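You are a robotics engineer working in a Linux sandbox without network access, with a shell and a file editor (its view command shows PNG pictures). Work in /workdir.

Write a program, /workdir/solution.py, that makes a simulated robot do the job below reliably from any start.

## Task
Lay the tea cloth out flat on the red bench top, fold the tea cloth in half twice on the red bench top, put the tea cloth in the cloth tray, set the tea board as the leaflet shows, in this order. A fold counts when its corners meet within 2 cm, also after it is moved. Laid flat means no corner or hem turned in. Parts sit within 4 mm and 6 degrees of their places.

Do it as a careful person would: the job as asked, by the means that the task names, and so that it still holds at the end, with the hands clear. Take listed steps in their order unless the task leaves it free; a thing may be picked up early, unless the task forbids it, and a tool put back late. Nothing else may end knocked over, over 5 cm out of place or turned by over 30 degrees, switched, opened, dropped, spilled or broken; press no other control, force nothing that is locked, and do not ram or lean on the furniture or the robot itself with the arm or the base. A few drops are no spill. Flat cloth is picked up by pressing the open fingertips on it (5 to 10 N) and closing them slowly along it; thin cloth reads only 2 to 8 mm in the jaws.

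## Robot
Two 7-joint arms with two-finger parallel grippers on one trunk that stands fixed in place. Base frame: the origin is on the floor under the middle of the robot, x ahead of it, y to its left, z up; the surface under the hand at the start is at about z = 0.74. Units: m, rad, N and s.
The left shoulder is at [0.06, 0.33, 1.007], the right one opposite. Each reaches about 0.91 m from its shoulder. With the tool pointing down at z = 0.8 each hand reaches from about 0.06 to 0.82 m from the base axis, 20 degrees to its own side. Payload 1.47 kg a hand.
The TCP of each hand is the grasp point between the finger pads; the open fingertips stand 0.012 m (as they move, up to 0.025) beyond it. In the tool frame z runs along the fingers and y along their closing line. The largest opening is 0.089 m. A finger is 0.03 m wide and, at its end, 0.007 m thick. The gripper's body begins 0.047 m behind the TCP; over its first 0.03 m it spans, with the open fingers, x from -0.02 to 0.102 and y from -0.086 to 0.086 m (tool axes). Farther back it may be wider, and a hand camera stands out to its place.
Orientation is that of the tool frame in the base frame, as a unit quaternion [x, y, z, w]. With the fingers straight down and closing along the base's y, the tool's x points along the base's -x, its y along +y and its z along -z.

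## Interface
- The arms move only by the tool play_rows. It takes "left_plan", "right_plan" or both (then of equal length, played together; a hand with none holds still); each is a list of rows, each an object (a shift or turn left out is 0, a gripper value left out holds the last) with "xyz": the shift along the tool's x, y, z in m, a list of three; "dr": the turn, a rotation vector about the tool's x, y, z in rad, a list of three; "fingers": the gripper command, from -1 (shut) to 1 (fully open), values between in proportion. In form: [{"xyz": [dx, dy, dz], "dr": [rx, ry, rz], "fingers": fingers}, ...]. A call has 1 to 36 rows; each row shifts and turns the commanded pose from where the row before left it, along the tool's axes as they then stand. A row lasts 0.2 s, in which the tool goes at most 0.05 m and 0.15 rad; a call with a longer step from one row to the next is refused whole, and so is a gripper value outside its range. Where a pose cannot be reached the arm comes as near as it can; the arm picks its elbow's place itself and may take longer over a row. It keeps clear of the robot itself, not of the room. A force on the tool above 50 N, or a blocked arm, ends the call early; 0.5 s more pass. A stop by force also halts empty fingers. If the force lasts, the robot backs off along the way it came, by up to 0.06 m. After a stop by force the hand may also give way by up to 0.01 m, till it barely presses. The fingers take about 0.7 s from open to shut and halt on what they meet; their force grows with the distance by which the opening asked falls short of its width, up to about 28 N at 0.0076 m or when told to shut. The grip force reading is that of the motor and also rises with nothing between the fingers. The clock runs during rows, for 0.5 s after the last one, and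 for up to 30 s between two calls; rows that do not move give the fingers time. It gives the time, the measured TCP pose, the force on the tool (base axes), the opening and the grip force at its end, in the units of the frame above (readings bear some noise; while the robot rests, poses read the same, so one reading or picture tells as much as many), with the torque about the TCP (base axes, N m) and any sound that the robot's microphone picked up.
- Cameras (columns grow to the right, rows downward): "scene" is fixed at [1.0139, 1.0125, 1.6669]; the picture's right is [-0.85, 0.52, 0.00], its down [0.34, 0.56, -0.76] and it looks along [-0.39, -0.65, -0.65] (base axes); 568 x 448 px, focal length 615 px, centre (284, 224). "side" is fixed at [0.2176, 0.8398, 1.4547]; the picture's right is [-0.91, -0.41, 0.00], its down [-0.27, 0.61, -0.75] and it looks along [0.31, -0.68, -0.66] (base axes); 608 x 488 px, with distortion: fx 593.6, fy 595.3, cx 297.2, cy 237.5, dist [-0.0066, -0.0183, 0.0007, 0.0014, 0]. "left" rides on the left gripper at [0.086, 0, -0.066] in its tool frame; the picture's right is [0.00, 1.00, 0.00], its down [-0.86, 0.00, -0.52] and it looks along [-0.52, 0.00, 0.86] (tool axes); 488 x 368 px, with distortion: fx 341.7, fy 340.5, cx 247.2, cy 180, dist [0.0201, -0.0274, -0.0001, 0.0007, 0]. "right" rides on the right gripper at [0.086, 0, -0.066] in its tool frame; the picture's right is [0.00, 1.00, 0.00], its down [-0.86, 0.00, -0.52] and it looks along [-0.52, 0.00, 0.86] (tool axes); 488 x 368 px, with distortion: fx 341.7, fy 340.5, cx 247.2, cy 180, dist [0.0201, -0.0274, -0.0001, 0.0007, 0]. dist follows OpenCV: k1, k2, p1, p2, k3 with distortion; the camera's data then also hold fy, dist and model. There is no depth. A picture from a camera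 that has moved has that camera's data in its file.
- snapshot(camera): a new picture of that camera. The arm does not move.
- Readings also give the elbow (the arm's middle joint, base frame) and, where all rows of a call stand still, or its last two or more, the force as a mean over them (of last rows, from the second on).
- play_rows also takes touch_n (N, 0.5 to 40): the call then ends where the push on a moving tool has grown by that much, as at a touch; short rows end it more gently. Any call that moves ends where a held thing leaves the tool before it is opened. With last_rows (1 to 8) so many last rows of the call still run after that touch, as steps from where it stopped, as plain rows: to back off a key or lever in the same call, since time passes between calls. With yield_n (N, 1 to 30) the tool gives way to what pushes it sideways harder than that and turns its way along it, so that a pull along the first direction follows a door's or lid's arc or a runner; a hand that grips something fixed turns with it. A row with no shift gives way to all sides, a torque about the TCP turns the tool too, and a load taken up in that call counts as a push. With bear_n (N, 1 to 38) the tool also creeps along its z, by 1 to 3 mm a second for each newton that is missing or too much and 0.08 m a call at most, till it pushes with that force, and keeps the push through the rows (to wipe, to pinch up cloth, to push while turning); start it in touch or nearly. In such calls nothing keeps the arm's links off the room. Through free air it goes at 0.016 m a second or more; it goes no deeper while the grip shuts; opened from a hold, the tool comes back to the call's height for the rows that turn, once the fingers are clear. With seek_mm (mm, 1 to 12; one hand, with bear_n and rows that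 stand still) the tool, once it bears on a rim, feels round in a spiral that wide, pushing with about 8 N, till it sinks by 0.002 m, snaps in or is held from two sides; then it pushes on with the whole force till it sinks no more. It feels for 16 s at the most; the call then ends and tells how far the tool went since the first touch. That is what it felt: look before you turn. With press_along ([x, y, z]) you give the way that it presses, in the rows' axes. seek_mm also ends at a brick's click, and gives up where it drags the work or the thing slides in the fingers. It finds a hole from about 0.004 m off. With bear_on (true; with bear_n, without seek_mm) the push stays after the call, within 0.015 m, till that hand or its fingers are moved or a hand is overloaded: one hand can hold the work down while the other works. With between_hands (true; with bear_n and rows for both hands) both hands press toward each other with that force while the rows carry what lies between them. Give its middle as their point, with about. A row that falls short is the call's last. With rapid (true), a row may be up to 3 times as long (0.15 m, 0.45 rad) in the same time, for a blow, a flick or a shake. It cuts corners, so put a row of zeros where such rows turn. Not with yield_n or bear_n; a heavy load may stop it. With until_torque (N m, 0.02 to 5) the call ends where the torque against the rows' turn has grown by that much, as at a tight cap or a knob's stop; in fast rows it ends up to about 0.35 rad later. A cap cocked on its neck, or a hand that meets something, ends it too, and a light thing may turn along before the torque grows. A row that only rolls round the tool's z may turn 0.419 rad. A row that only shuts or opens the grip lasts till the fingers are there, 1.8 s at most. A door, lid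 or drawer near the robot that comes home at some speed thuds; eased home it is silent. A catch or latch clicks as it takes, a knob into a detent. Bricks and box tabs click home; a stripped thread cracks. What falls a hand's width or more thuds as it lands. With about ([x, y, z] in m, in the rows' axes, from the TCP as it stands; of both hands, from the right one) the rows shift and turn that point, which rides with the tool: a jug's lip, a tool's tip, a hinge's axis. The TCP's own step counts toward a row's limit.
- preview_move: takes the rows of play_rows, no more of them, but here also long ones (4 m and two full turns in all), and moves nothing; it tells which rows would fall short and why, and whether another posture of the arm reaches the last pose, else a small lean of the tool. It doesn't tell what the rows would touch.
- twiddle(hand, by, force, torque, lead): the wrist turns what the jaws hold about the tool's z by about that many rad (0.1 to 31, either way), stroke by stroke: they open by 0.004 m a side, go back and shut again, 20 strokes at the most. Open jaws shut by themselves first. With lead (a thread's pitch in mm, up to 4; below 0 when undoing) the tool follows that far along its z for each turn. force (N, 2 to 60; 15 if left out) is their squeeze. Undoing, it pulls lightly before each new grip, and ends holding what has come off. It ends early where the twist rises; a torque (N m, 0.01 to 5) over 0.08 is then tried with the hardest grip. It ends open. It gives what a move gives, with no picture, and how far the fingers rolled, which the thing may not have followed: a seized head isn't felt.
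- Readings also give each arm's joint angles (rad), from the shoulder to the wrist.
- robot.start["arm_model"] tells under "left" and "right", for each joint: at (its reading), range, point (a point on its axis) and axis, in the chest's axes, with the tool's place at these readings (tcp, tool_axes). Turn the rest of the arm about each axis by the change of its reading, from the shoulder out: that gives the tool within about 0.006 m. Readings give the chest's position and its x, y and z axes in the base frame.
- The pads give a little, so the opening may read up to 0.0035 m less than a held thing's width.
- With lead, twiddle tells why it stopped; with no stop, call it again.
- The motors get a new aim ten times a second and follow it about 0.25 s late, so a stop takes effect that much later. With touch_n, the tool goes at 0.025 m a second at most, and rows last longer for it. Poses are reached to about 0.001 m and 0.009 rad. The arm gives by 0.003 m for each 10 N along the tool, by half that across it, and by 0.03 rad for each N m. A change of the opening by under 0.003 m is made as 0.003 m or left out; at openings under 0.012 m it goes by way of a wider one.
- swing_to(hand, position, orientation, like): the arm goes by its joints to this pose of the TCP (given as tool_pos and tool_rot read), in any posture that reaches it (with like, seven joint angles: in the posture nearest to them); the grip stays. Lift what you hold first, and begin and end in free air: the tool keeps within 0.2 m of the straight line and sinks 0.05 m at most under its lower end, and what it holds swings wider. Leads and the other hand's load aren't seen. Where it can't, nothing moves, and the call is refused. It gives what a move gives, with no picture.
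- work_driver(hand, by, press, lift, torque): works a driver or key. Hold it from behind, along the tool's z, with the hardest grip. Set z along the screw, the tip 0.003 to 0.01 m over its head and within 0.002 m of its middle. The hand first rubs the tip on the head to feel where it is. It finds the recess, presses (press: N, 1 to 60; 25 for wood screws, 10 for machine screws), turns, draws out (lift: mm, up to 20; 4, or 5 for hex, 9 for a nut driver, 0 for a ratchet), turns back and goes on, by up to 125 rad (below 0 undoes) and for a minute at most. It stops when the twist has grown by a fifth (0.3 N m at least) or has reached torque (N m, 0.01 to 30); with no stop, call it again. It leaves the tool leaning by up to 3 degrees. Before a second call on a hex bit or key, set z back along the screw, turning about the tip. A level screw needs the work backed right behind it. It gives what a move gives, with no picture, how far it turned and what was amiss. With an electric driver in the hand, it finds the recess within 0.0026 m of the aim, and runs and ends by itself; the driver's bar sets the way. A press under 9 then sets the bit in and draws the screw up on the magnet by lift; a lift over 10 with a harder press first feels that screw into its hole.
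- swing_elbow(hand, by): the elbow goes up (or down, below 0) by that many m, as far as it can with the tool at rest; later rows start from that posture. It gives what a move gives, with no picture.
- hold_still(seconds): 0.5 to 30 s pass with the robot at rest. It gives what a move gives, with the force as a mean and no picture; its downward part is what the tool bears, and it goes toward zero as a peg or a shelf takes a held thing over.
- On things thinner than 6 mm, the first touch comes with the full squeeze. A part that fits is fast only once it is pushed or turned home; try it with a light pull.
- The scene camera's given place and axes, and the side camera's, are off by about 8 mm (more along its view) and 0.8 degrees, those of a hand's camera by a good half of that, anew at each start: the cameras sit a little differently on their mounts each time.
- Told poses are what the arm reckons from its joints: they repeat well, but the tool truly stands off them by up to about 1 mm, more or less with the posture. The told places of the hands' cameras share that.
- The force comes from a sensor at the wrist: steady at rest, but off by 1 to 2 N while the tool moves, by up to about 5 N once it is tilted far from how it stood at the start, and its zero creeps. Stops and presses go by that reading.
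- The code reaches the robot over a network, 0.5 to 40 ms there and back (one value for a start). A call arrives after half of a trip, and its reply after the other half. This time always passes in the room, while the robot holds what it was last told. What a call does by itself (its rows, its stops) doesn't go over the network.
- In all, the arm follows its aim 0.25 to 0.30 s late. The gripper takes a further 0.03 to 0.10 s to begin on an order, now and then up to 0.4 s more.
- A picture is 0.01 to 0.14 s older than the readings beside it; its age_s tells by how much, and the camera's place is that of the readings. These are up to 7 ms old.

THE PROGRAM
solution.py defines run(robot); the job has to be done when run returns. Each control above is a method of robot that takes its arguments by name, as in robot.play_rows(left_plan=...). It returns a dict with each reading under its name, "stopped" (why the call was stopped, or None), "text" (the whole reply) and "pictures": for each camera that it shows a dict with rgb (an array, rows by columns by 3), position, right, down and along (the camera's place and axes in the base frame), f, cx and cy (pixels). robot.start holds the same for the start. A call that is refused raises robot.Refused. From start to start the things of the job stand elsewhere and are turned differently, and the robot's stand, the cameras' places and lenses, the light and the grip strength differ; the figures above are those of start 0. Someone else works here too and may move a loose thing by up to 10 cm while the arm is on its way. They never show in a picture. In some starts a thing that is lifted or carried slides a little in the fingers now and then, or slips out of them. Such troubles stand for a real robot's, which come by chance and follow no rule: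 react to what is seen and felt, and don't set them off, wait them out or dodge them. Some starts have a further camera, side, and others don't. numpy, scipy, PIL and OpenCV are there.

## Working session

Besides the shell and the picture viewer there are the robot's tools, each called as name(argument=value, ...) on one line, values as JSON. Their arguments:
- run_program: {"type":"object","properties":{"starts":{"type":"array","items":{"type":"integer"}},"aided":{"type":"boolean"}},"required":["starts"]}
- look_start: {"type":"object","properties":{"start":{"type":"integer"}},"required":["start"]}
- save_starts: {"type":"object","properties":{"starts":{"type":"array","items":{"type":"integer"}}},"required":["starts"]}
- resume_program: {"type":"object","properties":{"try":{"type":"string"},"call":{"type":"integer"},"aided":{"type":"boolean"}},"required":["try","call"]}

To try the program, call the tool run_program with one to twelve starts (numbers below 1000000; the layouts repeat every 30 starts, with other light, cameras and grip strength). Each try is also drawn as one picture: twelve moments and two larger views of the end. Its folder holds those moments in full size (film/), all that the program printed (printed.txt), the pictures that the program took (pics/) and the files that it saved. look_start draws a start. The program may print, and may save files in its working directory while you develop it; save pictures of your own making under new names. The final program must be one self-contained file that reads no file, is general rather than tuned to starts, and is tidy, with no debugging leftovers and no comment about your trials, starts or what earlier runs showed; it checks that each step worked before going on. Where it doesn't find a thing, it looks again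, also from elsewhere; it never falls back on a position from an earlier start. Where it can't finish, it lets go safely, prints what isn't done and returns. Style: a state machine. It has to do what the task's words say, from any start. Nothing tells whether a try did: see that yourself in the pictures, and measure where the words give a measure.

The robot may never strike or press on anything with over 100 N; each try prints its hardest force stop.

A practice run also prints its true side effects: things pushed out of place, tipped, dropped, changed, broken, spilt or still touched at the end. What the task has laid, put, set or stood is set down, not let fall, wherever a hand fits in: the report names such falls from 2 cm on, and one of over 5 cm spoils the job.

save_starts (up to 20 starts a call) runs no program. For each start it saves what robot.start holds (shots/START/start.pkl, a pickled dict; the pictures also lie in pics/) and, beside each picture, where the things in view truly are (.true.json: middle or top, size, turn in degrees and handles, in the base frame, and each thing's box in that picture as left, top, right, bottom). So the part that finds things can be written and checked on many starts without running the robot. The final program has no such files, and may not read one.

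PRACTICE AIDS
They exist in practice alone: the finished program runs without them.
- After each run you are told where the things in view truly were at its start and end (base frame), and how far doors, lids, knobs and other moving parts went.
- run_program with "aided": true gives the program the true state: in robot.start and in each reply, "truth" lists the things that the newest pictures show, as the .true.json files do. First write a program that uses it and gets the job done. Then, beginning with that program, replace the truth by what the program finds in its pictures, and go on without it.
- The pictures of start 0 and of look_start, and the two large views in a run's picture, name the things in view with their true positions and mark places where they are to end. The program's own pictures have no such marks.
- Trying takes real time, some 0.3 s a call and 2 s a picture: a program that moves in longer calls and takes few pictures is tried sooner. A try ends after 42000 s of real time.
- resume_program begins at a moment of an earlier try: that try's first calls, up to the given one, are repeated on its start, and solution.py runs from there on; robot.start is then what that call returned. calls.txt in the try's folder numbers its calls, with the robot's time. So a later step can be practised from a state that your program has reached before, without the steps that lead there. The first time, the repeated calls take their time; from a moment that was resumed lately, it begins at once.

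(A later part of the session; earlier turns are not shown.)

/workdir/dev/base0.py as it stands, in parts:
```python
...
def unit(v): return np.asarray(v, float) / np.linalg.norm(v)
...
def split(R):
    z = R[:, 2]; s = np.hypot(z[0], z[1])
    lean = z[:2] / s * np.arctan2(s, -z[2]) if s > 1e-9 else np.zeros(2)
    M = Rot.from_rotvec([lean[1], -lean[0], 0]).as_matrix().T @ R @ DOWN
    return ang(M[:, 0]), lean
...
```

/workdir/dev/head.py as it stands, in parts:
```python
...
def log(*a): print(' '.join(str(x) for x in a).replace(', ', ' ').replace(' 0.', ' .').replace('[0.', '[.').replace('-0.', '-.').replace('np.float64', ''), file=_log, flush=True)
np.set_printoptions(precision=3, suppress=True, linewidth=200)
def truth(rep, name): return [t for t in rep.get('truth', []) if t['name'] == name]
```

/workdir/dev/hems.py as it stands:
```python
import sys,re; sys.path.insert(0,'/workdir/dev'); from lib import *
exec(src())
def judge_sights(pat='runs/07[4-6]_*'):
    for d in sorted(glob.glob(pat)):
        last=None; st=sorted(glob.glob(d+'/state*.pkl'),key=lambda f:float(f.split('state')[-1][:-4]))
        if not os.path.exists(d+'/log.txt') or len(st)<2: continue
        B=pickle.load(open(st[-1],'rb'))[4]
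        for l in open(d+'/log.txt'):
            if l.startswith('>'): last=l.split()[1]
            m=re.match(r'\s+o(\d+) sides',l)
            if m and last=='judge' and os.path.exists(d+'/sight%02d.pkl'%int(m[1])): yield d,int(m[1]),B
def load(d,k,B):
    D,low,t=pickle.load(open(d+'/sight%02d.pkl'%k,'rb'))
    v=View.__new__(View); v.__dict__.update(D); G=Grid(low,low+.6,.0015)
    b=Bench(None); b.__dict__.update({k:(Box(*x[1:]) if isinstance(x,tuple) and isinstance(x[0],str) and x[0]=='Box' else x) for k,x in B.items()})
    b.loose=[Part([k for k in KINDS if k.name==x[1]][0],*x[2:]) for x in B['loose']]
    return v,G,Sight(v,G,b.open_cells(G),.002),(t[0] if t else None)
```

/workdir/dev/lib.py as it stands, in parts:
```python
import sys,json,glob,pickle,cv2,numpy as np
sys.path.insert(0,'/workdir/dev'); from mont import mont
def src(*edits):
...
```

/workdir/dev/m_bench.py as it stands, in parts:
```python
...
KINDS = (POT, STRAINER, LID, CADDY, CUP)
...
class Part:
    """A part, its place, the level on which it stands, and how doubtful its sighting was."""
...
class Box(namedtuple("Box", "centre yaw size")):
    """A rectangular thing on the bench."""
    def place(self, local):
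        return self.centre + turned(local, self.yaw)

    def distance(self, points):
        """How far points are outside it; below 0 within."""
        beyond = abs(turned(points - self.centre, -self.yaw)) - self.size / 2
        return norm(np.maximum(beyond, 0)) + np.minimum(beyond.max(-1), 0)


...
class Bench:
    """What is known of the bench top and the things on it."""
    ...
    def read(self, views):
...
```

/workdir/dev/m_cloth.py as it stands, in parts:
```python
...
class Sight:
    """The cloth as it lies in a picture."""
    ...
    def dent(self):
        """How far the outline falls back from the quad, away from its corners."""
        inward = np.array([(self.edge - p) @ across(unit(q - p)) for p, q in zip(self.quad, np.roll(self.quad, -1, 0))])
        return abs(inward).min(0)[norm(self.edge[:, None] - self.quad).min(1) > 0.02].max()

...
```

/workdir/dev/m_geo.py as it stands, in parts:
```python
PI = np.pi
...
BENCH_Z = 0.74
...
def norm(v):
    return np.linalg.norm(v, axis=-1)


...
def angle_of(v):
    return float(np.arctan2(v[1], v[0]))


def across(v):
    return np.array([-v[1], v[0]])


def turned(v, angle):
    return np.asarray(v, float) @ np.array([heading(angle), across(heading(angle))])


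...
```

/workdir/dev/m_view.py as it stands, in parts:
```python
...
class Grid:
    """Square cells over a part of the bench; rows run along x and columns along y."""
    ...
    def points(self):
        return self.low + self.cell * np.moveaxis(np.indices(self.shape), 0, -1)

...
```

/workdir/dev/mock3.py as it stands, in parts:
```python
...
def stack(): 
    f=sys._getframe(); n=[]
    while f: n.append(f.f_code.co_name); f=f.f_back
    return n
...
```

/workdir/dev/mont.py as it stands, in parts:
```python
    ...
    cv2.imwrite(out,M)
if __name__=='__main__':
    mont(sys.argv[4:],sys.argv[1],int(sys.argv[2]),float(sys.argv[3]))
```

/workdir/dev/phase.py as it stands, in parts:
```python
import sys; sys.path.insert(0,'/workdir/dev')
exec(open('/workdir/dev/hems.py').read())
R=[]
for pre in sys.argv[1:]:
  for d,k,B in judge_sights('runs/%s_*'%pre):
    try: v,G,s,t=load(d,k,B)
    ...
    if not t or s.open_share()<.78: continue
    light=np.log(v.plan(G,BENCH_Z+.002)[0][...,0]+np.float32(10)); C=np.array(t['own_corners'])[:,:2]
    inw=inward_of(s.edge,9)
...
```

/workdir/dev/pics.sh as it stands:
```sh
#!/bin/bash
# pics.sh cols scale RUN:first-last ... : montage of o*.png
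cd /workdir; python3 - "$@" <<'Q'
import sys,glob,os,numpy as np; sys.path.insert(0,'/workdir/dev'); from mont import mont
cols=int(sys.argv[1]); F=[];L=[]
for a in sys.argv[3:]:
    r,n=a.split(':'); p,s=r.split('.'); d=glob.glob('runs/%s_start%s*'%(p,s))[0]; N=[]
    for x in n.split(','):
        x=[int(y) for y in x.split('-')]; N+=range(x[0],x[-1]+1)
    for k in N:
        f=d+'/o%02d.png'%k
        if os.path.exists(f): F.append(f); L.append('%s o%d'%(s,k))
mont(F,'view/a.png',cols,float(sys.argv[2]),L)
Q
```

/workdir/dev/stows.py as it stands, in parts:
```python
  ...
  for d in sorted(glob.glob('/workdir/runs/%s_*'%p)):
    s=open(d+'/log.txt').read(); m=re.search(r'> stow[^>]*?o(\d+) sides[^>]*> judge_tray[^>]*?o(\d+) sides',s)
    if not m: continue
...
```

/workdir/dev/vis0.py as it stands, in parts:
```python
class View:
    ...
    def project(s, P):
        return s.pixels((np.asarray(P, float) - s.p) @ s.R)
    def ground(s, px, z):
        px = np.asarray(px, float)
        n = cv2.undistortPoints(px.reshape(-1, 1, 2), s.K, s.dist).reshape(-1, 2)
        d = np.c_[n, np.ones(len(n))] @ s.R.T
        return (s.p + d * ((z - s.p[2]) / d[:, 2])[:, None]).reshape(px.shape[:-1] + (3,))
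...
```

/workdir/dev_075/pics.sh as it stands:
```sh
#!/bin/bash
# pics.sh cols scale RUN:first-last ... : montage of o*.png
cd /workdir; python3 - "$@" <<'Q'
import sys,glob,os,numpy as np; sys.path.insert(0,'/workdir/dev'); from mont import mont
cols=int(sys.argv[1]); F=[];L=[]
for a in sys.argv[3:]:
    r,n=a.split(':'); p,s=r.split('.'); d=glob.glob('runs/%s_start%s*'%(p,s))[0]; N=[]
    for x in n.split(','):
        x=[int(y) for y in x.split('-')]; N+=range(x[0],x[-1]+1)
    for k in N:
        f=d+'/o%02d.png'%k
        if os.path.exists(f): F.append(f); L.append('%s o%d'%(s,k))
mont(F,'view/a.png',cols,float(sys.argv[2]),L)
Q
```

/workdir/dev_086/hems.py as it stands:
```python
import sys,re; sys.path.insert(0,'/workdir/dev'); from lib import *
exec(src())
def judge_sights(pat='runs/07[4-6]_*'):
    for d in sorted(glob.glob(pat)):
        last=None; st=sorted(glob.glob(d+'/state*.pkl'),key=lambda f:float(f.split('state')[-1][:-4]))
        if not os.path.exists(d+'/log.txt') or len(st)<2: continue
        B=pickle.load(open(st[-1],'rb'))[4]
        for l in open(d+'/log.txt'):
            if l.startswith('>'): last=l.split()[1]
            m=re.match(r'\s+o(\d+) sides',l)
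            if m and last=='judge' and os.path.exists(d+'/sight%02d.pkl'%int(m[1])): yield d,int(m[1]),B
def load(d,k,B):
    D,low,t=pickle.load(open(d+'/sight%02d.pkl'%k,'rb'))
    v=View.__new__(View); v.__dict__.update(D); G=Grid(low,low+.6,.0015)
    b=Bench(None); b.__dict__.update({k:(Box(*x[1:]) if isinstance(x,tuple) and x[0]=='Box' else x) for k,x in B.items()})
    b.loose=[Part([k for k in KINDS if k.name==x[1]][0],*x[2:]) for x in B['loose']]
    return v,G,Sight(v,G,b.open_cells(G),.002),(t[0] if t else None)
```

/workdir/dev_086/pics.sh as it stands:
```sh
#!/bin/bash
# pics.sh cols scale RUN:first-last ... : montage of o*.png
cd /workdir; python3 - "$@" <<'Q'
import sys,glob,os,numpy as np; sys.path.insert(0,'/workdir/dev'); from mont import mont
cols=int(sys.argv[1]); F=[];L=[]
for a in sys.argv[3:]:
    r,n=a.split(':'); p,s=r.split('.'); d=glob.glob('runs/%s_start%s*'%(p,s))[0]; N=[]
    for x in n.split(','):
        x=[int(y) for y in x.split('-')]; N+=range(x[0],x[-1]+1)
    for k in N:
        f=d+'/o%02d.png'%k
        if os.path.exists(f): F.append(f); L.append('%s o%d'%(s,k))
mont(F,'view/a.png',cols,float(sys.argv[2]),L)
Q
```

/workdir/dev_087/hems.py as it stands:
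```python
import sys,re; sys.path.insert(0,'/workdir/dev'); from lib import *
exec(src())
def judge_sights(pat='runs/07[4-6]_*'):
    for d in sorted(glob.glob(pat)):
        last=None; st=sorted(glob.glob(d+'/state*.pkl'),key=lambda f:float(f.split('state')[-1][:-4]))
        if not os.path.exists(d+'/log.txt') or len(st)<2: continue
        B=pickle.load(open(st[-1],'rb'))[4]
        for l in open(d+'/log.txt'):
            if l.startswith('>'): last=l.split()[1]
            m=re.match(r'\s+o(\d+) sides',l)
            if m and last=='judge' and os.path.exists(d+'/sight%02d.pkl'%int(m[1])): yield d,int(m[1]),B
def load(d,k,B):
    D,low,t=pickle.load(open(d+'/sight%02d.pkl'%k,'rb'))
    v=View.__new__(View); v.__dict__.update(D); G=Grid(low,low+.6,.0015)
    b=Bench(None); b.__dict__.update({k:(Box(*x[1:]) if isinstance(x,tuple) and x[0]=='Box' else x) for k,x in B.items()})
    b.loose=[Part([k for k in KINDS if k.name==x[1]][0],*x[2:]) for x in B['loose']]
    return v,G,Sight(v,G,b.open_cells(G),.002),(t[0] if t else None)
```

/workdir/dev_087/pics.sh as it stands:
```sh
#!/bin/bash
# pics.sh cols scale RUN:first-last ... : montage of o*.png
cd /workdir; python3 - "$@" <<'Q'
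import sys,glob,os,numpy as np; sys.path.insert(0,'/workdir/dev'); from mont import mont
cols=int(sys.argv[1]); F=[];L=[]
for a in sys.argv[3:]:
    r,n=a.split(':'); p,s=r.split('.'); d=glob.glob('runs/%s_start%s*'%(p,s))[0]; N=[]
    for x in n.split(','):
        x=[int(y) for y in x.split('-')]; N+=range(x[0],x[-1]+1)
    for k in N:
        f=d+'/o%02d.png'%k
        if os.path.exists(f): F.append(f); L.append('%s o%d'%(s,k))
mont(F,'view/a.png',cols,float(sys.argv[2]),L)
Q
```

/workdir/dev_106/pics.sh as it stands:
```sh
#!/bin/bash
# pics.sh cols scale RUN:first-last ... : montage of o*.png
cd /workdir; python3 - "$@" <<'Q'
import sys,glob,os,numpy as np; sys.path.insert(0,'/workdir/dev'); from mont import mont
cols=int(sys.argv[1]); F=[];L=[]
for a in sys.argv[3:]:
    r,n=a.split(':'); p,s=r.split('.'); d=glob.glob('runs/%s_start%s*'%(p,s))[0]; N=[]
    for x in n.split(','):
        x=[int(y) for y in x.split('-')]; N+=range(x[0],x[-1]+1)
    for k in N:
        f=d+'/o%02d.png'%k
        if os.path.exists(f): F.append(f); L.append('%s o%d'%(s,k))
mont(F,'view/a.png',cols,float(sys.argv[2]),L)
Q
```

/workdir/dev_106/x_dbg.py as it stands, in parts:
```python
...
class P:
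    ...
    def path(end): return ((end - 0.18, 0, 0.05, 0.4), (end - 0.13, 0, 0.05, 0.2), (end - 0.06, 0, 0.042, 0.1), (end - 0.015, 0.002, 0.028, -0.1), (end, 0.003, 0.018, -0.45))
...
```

View /workdir/view/a.png

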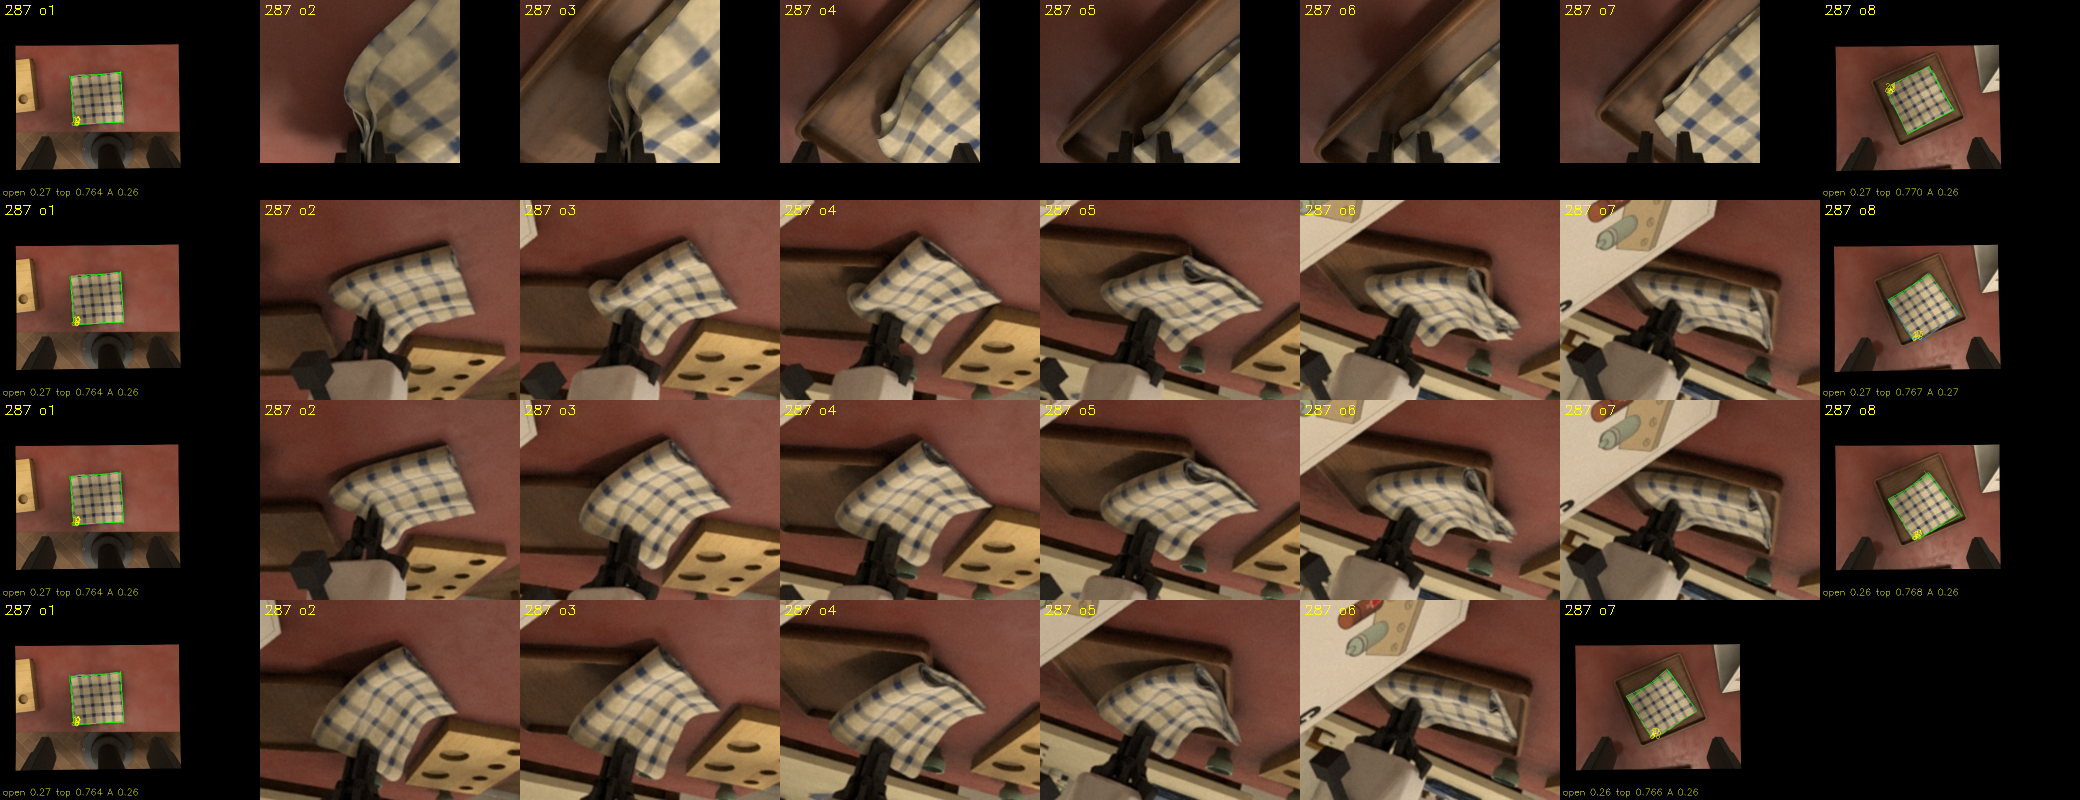

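```bash
cd /workdir; cat dev/lib.py | head -30; cat > dev/topc.py <<'Q'
import sys; sys.path.insert(0,'/workdir/dev')
exec(open('/workdir/dev/hems.py').read())
def stacks(pres):
  for pre in pres:
    for d in sorted(glob.glob('runs/%s_*'%pre)):
      st=sorted(glob.glob(d+'/state*.pkl'),key=lambda f:float(f.split('state')[-1][:-4]))
      if not st: continue
      B=pickle.load(open(st[-1],'rb'))[4]; last=None
      for l in open(d+'/log.txt'):
        if l.startswith('>'): last=l.split()[1]
        m=re.match(r'\s+o(\d+) sides',l)
        if m and last in('fold','judge_tray') and os.path.exists(d+'/sight%02d.pkl'%int(m[1])):
            D,low,t=pickle.load(open(d+'/sight%02d.pkl'%int(m[1]),'rb'))
            if not t: continue
            C=np.array(t[0]['own_corners'])
            if norm(C-C[0]).max()>.08: continue
            v=View.__new__(View); v.__dict__.update(D); G=Grid(low,low+.6,.0015); tray=Box(*B['tray'][1:])
            lev=.013 if last=='judge_tray' else .008
            s=Sight(v,G,tray.distance(G.points())<.04,lev) if last=='judge_tray' else Sight(v,G,norm(G.points()-low-.3)<.17,lev)
            yield d,last,v,G,s,C,lev
if __name__=='__main__':
  out=[]
  for d,last,v,G,s,C,lev in stacks(sys.argv[1:]):
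    i=np.argmin(norm(s.quad-C.mean(0)[:2])); c=s.quad[i]; e=[unit(s.quad[j%4]-c) for j in (i-1,i+1)]
    if across(e[0])@e[1]>0: e=e[::-1]
    A=np.mgrid[-.015:.085:.0005,-.015:.085:.0005]; P=c+A[0][...,None]*e[0]+A[1][...,None]*e[1]
    px=v.project(np.concatenate([P,np.full(P.shape[:2]+(1,),BENCH_Z+lev)],-1)).astype(np.float32)
    im=cv2.remap(v.rgb[...,::-1].copy(),px[...,0],px[...,1],cv2.INTER_CUBIC)
    for n,q in enumerate(C[np.argsort(C[:,2])]):
        q=v.ground(v.project(q),BENCH_Z+lev)[:2]; ab=(np.linalg.solve(np.c_[e[0],e[1]],q-c)+.015)/.0005
        cv2.circle(im,(int(ab[1]),int(ab[0])),2,[(255,0,0),(0,255,0),(0,255,255),(0,0,255)][n],-1)
    cv2.putText(im,'%s.%s %s %d'%(d[5:8],d[-3:],last[0],1000*norm(C[:,None]-C).max()),(30,195),0,.5,(0,255,255),2); out.append(im)
  out+=[0*out[0]]*(-len(out)%9); cv2.imwrite('view/a.png',np.vstack([np.hstack(out[i:i+9]) for i in range(0,len(out),9)]))
Q
python3 dev/topc.py 100 107 108 109 11?
```

```text
import sys,json,glob,pickle,cv2,numpy as np
sys.path.insert(0,'/workdir/dev'); from mont import mont
def src(*edits):
    s=''.join(open('/workdir/dev/'+f).read() for f in 'head.py m_geo.py m_arm.py m_view.py m_bench.py m_parts.py m_cloth.py m_job.py'.split())
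    for a,b in edits:
        assert a in s,a; s=s.replace(a,b)
    return s+'\ndef dbg(*a): pass\n'
def pic(f):
    d=json.load(open(f[:-4]+'.json')); d['rgb']=cv2.imread(f)[...,::-1].copy(); return d
def shots_of(d):
    N=[int(l.split()[0]) for l in open(d+'/calls.txt') if l.split()[-1]=='snapshot']
    F=sorted((f for f in glob.glob(d+'/pics/*.json') if not f.split('/')[-1].startswith('000') and 'true' not in f),key=lambda f:int(f.split('/')[-1].split('_')[0]))
    return list(zip(N[::-1],F[::-1]))[::-1]
```

View /workdir/view/a.png

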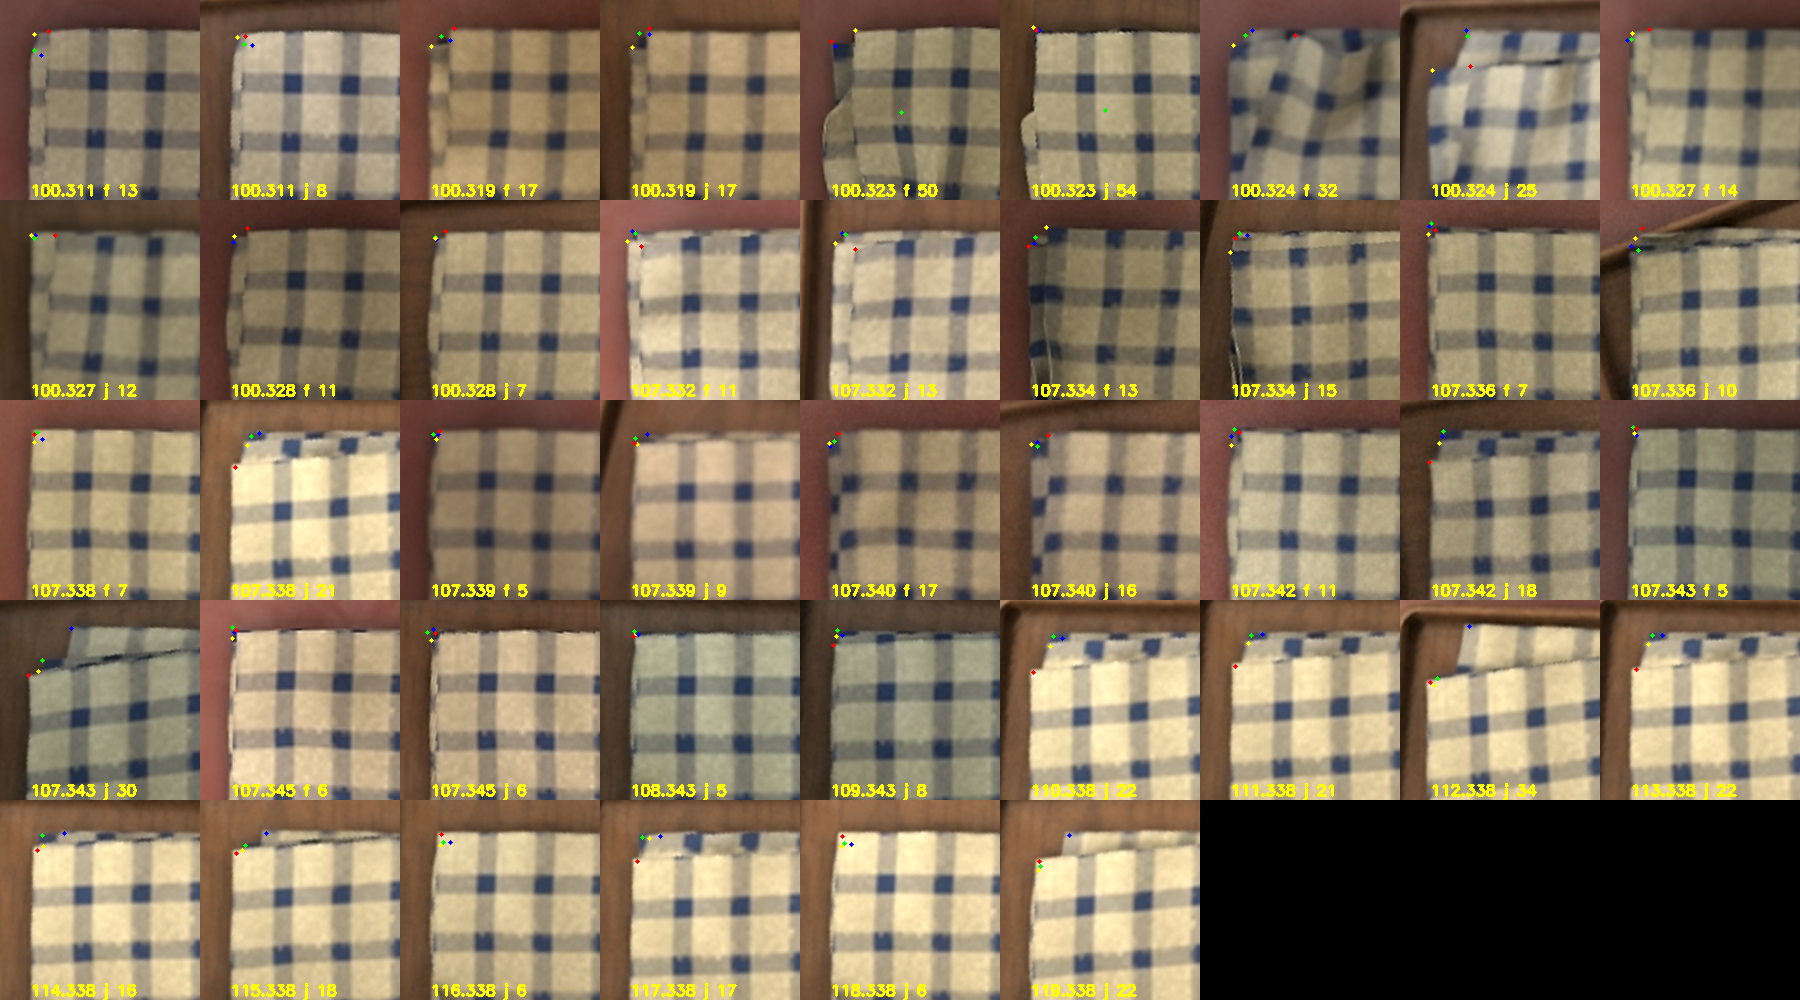

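```bash
cd /workdir; for r in 110 112 116 117 118 119; do echo == $r; grep -E "^(before|held|togo|free|\{)|shut|edge" runs/${r}_*/log.txt | cut -c1-170; done; grep -A8 "> stow" runs/107_start343/log.txt | cut -c1-150
```

```text
== 110
{'off': .0 'high': .06 'stops': ()}
before max 7 [[1 -2 1] [-2 0 5] [3 1 6] [-1 1 7]] from tip [-144   70]
   shut | l [.442 .036 .742] w0.0099 
   edge | l [.439 .037 .753] w0.0099 
   shut | l [.435 .036 .742] w0.008 
   edge | l [.432 .037 .753] w0.008 
held max 10 [[-1 -2 1] [-4 -1 6] [0 0 6] [5 3 7]] from tip [-112   71]
togo .00 yaw 1.23 max 23 [[-6 -5 6] [-6 -1 10] [-1 -1 11] [13 7 10]] from tip [-113   72]
free max 22 [[-6 -5 6] [-6 -1 10] [-1 -1 10] [12 7 10]] from tip [-137   72]
== 112
{'off': .035 'high': .06 'stops': ()}
before max 7 [[1 -2 1] [-2 0 5] [3 1 6] [-1 1 7]] from tip [-144   35]
   shut | l [.442 .071 .742] w0.0096 
   edge | l [.439 .072 .753] w0.0093 
   shut | l [.437 .071 .742] w0.0099 
   edge | l [.434 .072 .753] w0.0093 
   shut | l [.448 .071 .743] w0.0083 
   edge | l [.445 .071 .754] w0.008 
held max 19 [[-10 -5 1] [0 1 6] [3 1 7] [7 3 7]] from tip [-112   48]
togo .00 yaw 1.23 max 34 [[-22 -11 6] [5 2 8] [9 3 9] [8 5 10]] from tip [-117   44]
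free max 34 [[-22 -11 6] [5 2 8] [9 4 9] [7 5 10]] from tip [-139   42]
== 116
{'off': .0 'high': .06 'stops': (0.18 .1 .06) 'lean': ((0.016 -.1) (0.06 .6) (0.13 1.1))}
before max 7 [[1 -2 1] [-2 0 5] [3 1 6] [-1 1 7]] from tip [-144   70]
   shut | l [.44  .035 .743] w0.007 
   edge | l [.439 .037 .755] w0.007 
held max 6 [[0 -2 1] [-1 0 4] [3 1 4] [-1 1 6]] from tip [-103   72]
togo .18 yaw .63 max 6 [[1 -2 1] [0 0 3] [2 1 3] [-3 1 5]] from tip [-75  71]
togo .10 yaw .81 max 14 [[-1 -5 9] [0 1 17] [3 2 17] [-2 3 20]] from tip [-80  72]
togo .06 yaw .91 max 7 [[0 -3 6] [1 0 8] [3 2 8] [-4 2 10]] from tip [-70  77]
togo .00 yaw 1.23 max 7 [[1 -3 6] [0 0 8] [2 2 8] [-3 1 10]] from tip [-104   68]
free max 7 [[1 -3 6] [0 0 8] [2 2 9] [-3 1 10]] from tip [-125   68]
== 117
{'off': .0 'high': .06 'stops': (0.1 .06) 'air': ((0.2 .16) (0.185 .135) (0.15 .13) (0.1 .11) (0.06 .075) (0.03 .042) (0 .016)) 'lean': ((0.016 -.1) (0.06 .6) (0.13 1.1))
before max 7 [[1 -2 1] [-2 0 5] [3 1 6] [-1 1 7]] from tip [-145   68]
   shut | l [.441 .036 .742] w0.0077 
   edge | l [.439 .035 .753] w0.007 
held max 11 [[-2 -2 1] [-4 0 5] [0 1 6] [5 2 8]] from tip [-111   71]
togo lifted max 40 [[23 -2 37] [-4 -2 36] [-5 -1 38] [-14 5 51]] from tip [-1 61]
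togo start max 39 [[21 -4 35] [-3 0 37] [-5 -1 39] [-12 5 53]] from tip [-6 61]
togo .10 yaw 1.27 max 20 [[0 -10 9] [-3 3 10] [-4 0 11] [6 7 20]] from tip [-52  69]
togo .06 yaw 1.27 max 18 [[-3 -7 6] [-3 2 7] [-3 -1 9] [10 5 10]] from tip [-62  78]
togo .00 yaw 1.27 max 18 [[-4 -5 6] [-4 3 8] [-2 -2 10] [11 4 11]] from tip [-114   71]
free max 18 [[-4 -6 6] [-3 3 8] [-2 -1 10] [10 5 11]] from tip [-135   71]
== 118
{'off': .0 'high': .06 'stops': () 'lean': ((0.016 -.1) (0.06 .6) (0.13 1.1))}
before max 7 [[1 -2 1] [-2 0 5] [3 1 6] [-1 1 7]] from tip [-144   69]
   shut | l [.442 .035 .744] w0.007 
   edge | l [.439 .037 .754] w0.007 
held max 6 [[0 -2 1] [-1 0 4] [3 1 5] [-2 1 6]] from tip [-101   75]
togo .00 yaw 1.23 max 7 [[0 -3 6] [1 0 7] [2 2 8] [-3 1 10]] from tip [-100   70]
free max 7 [[1 -3 6] [0 0 7] [2 2 8] [-3 1 10]] from tip [-125   68]
== 119
{'off': .0 'high': .06 'stops': () 'lean': ((0.016 -.1) (0.06 .6) (0.13 1.1))}
before max 7 [[1 -2 1] [-2 0 5] [3 1 6] [-1 1 7]] from tip [-142   71]
   shut | l [.442 .037 .742] w0.0067 
   edge | l [.439 .038 .753] w0.0067 
held max 6 [[0 -2 1] [-1 0 4] [3 1 5] [-2 1 6]] from tip [-101   72]
togo .00 yaw 1.23 max 24 [[-12 -11 6] [4 3 8] [6 4 9] [1 3 10]] from tip [-104   68]
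free max 23 [[-11 -11 6] [4 3 8] [6 4 9] [2 4 10]] from tip [-127   69]
> stow call 420 t 768.3 wall 1332
  o16 sides [145 146 146 145] area .249 cuts [6 3 2 1] dent 2 true (0.27 array([5 3 2 5]) array([3 3]))
      max2d 4 max3d 5 [[-2 1 3] [1 0 4] [-1 -1 5] [2 0 1]] top .759
   shut | l [.44  .073 .745] w0.0073 
   edge | l [.439 .076 .755] w0.0065 
   in tray | l [.677 .522 .759] w0.0065 
> judge_tray call 437 t 807.2 wall 1462
  o17 sides [156 153 144 144] area .260 cuts [17  0  4 -3] dent 11 true (0.26 array([21  6  5 31]) array([10 26]))
      max2d 30 max3d 31 [[-1 1 8] [-1 7 8] [-5 10 9] [7 -18 6]] top .769
```

```bash
cd /workdir; cat > dev/tracks.py <<'Q'
import sys; sys.path.insert(0,'/workdir/dev')
exec(open('/workdir/dev/topc.py').read().split("if __name__")[0])
def bench_of(B):
    b=Bench(None); b.__dict__.update({k:(Box(*x[1:]) if isinstance(x,tuple) and isinstance(x[0],str) and x[0]=='Box' else x) for k,x in B.items()})
    b.loose=[Part([k for k in KINDS if k.name==x[1]][0],*x[2:]) for x in B['loose']]; b.seated={}; return b
def draw(b,track,text):
    im=np.full((250,330,3),60,np.uint8); px=lambda p:np.round(np.stack([(.85-p[...,1])*300,(.95-p[...,0])*300],-1)).astype(np.int32)
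    cv2.line(im,px(np.array([b.near,1])),px(np.array([b.near,-1])),(0,0,200))
    for box,c in((b.tray,(0,140,255)),(b.board,(0,255,255)),(b.leaflet,(255,255,255))):
        cv2.polylines(im,[px(np.array([box.place(box.size*s/2) for s in([1,1],[1,-1],[-1,-1],[-1,1])]))],True,c,2)
    for p in b.loose: cv2.circle(im,px(p.at),7,(200,200,0),1)
    for p,y in list(zip(*track))[::5]:
        Q=p+turned(np.array([[0,.075],[.15,.075],[.15,-.075],[0,-.075]]),y); cv2.polylines(im,[px(Q)],True,(150,150,150),1); cv2.polylines(im,[px(Q[:2])],False,(0,255,0),1)
    cv2.putText(im,text,(5,245),0,.5,(0,255,255),1); return im
def sheet(out,n):
    out+=[0*out[0]]*(-len(out)%n); cv2.imwrite('view/a.png',np.vstack([np.hstack(out[i:i+n]) for i in range(0,len(out),n)]))
if __name__=='__main__':
  out=[]
  for d,last,v,G,s,C,lev in stacks(sys.argv[1:]):
    if last=='fold': before=norm(C[:,None]-C).max(); continue
    B=[x for x in (pickle.load(open(f,'rb')) for f in sorted(glob.glob(d+'/state*.pkl'),key=lambda f:float(f.split('state')[-1][:-4]))) if x[0]=='judge_tray'][0][4]
    b=bench_of(B); out.append(draw(b,b.track,'%s %d -> %d'%(d[-3:],1000*before,1000*norm(C[:,None]-C).max())))
  sheet(out,5)
Q
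python3 dev/tracks.py 100 107
```

```text
(no output)
```

View /workdir/view/a.png

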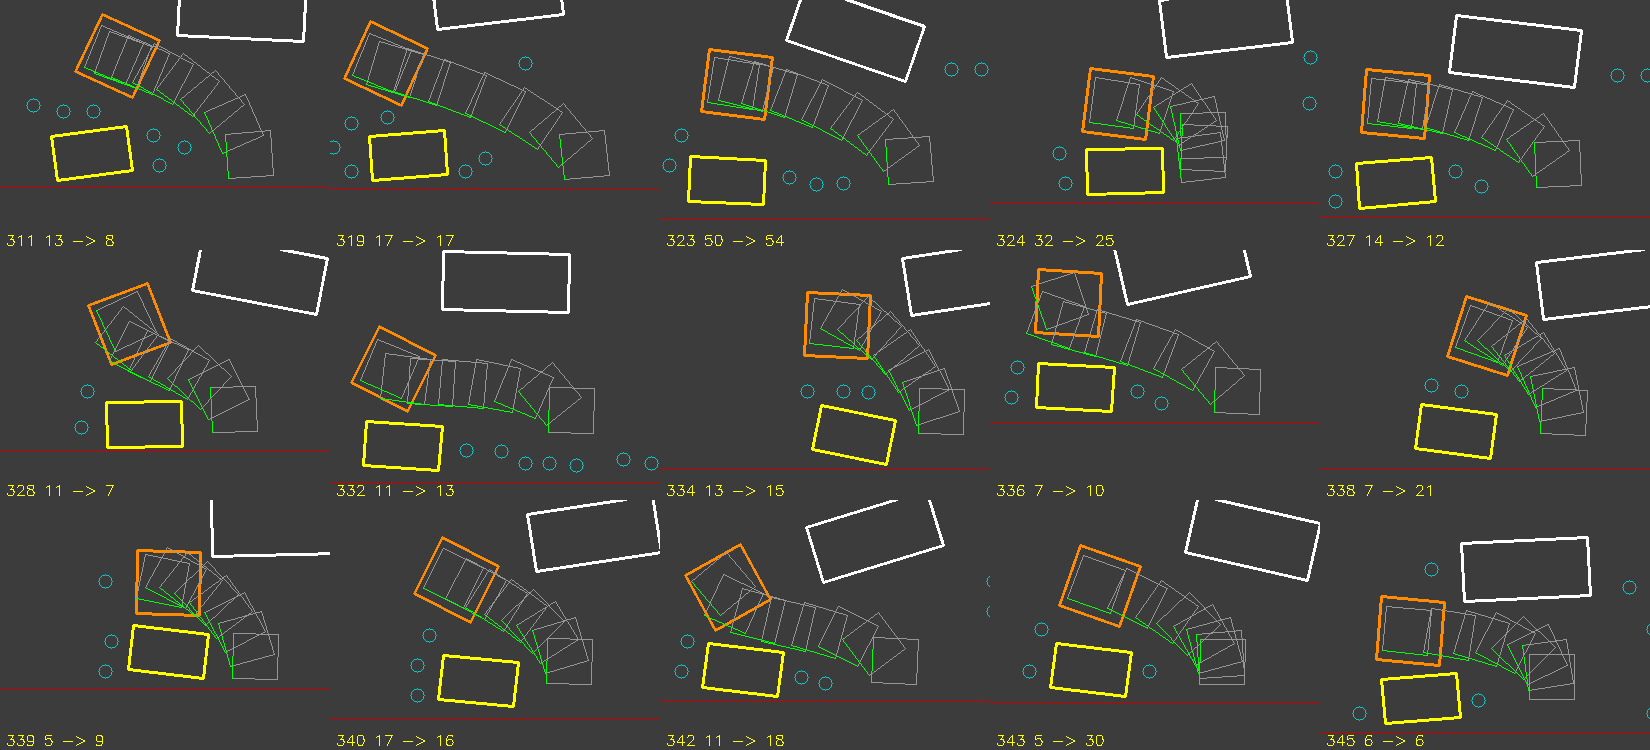

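```bash
cd /workdir; cat > /tmp/t.py <<'Q'
import sys; sys.path.insert(0,'/workdir/dev')
exec(open('/workdir/dev/tracks.py').read().split("if __name__=='__main__':\n  out")[0])
def notch(s,i):
    c=s.quad[i]; e=np.array([unit(s.quad[j%4]-c) for j in (i-1,i+1)])
    t=[s.edge[np.argmin(s.edge@(w@e))] for w in (np.array([1,.3]),np.array([.3,1]))]
    return norm(t[0]-t[1])
out=[]
for d,last,v,G,s,C,lev in stacks(['100','107','108','109','11?']):
    i=np.argmin(norm(s.quad-C.mean(0)[:2])); txt='%s %s %s true %2d notch %s cut %d dent %d sides %s'%(d[5:8],d[-3:],last[0],1000*norm(C[:,None]-C).max(),[int(1000*notch(s,(i+k)%4)) for k in range(4)],1000*s.cuts[i],1000*s.dent(),(1000*s.sides).astype(int))
    if last=='fold': print(txt); continue
    B=[x for x in (pickle.load(open(f,'rb')) for f in sorted(glob.glob(d+'/state*.pkl'),key=lambda f:float(f.split('state')[-1][:-4]))) if x[0]=='judge_tray'][0][4]
    b=bench_of(B); y=b.track[1][-1]; q=lambda a:(a+PI/4)%(PI/2)-PI/4
    ang=np.mean([q(angle_of(s.middles[k]-s.middles[k+2])-y) for k in (0,1)])
    print(txt,'| plan askew %.2f lag %.2f'%(q(y-b.tray.yaw),ang),'off',np.round(1000*turned(s.centre-b.tray.centre,-y)),'out %d'%(1000*b.tray.distance(s.edge).max()))
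Q
python3 /tmp/t.py; bash dev/pics.sh 4 0.8 107.336:17-20
```

```text
100 311 f true 13 notch [7, 5, 3, 22] cut 6 dent 1 sides [154 147 144 151]
100 311 j true  8 notch [6, 5, 7, 18] cut 5 dent 2 sides [148 151 148 148] | plan askew 0.04 lag 0.07 off [-7. -1.] out -18
100 319 f true 17 notch [13, 5, 3, 13] cut 8 dent 1 sides [148 152 145 149]
100 319 j true 17 notch [14, 5, 3, 5] cut 6 dent 2 sides [142 153 146 146] | plan askew 0.06 lag 0.13 off [12.  2.] out -5
100 323 f true 50 notch [15, 7, 5, 3] cut 4 dent 3 sides [151 148 149 142]
100 323 j true 54 notch [6, 3, 5, 5] cut 0 dent 4 sides [141 147 149 146] | plan askew -0.03 lag -0.06 off [ 8. -5.] out -17
100 324 f true 32 notch [15, 7, 7, 5] cut 7 dent 1 sides [148 150 146 146]
100 324 j true 25 notch [27, 13, 11, 21] cut 16 dent 7 sides [158 148 141 151] | plan askew -0.02 lag -0.06 off [-8.  5.] out -19
100 327 f true 14 notch [5, 7, 5, 5] cut 3 dent 1 sides [147 147 146 145]
100 327 j true 12 notch [3, 5, 20, 7] cut 2 dent 3 sides [144 151 139 135] | plan askew -0.02 lag 0.10 off [ 2. -2.] out -22
100 328 f true 11 notch [9, 5, 5, 7] cut 8 dent 2 sides [149 148 147 143]
100 328 j true  7 notch [8, 5, 5, 9] cut 7 dent 1 sides [147 152 148 144] | plan askew 0.07 lag 0.01 off [-5.  4.] out -21
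107 332 f true 11 notch [5, 3, 5, 7] cut 6 dent 1 sides [148 146 143 146]
107 332 j true 13 notch [7, 5, 9, 7] cut 6 dent 4 sides [145 154 136 137] | plan askew 0.07 lag -0.03 off [ 5. 14.] out -16
107 334 f true 13 notch [13, 7, 5, 5] cut 5 dent 1 sides [147 148 146 143]
107 334 j true 15 notch [7, 3, 5, 9] cut 4 dent 2 sides [144 150 145 145] | plan askew -0.07 lag -0.08 off [ 2. -2.] out -18
107 336 f true  7 notch [7, 7, 5, 7] cut 2 dent 1 sides [143 146 145 144]
107 336 j true 10 notch [12, 7, 5, 13] cut 6 dent 3 sides [146 151 142 138] | plan askew 0.38 lag -0.06 off [ 1. 32.] out 11
107 338 f true  7 notch [3, 6, 5, 7] cut 2 dent 1 sides [144 147 145 144]
107 338 j true 21 notch [20, 5, 7, 5] cut 7 dent 2 sides [148 149 145 147] | plan askew -0.04 lag 0.01 off [-5. -2.] out -25
107 339 f true  5 notch [7, 3, 5, 5] cut 7 dent 1 sides [145 148 148 145]
107 339 j true  9 notch [8, 5, 9, 3] cut 6 dent 3 sides [146 154 151 144] | plan askew -0.17 lag -0.05 off [ 6. -4.] out -10
107 340 f true 17 notch [11, 5, 5, 7] cut 5 dent 1 sides [147 146 145 149]
107 340 j true 16 notch [10, 5, 9, 9] cut 6 dent 2 sides [148 154 143 143] | plan askew -0.00 lag 0.16 off [  2. -10.] out -9
107 342 f true 11 notch [5, 6, 7, 9] cut 4 dent 1 sides [147 146 145 146]
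107 342 j true 18 notch [18, 11, 5, 7] cut 4 dent 1 sides [143 150 148 145] | plan askew 0.20 lag -0.02 off [-1.  3.] out -19
107 343 f true  5 notch [3, 7, 7, 5] cut 4 dent 1 sides [145 146 145 143]
107 343 j true 30 notch [34, 5, 11, 3] cut 16 dent 11 sides [156 153 144 144] | plan askew -0.01 lag 0.02 off [ 1. -2.] out -24
107 345 f true  6 notch [3, 5, 5, 5] cut 3 dent 1 sides [144 146 146 144]
107 345 j true  6 notch [4, 5, 5, 7] cut 1 dent 1 sides [145 148 147 146] | plan askew -0.01 lag -0.00 off [-8. -5.] out -22
108 343 j true  5 notch [5, 5, 9, 5] cut 4 dent 2 sides [141 151 148 143] | plan askew -0.01 lag -0.00 off [-10.  -2.] out -19
109 343 j true  8 notch [11, 7, 3, 5] cut 5 dent 1 sides [144 150 147 146] | plan askew -0.01 lag -0.07 off [-6.  0.] out -19
110 338 j true 22 notch [23, 7, 5, 5] cut 9 dent 2 sides [150 149 145 147] | plan askew -0.04 lag -0.03 off [-10.   1.] out -18
111 338 j true 21 notch [21, 7, 3, 5] cut 7 dent 2 sides [147 150 145 146] | plan askew -0.04 lag 0.00 off [-3. -1.] out -26
112 338 j true 34 notch [34, 5, 7, 5] cut 12 dent 13 sides [163 148 154 144] | plan askew -0.04 lag -0.05 off [-13.   3.] out -11
113 338 j true 22 notch [21, 5, 3, 3] cut 7 dent 1 sides [148 148 147 147] | plan askew -0.04 lag -0.02 off [-11.   1.] out -16
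114 338 j true 16 notch [7, 5, 5, 3] cut 5 dent 1 sides [148 150 146 149] | plan askew -0.06 lag 0.01 off [-8. -4.] out -18
115 338 j true 18 notch [20, 5, 7, 3] cut 8 dent 1 sides [149 151 140 147] | plan askew -0.04 lag 0.06 off [ 9. -6.] out -20
116 338 j true  6 notch [5, 5, 7, 5] cut 4 dent 4 sides [137 151 144 147] | plan askew -0.04 lag 0.03 off [ 7. -3.] out -22
117 338 j true 17 notch [2, 7, 5, 7] cut 3 dent 2 sides [146 148 148 147] | plan askew -0.04 lag 0.04 off [-3. -2.] out -26
118 338 j true  6 notch [5, 5, 9, 3] cut 5 dent 4 sides [138 151 144 145] | plan askew -0.04 lag 0.03 off [ 6. -3.] out -23
119 338 j true 22 notch [21, 7, 11, 9] cut 14 dent 5 sides [149 153 142 146] | plan askew -0.04 lag 0.03 off [ 4. -3.] out -23
```

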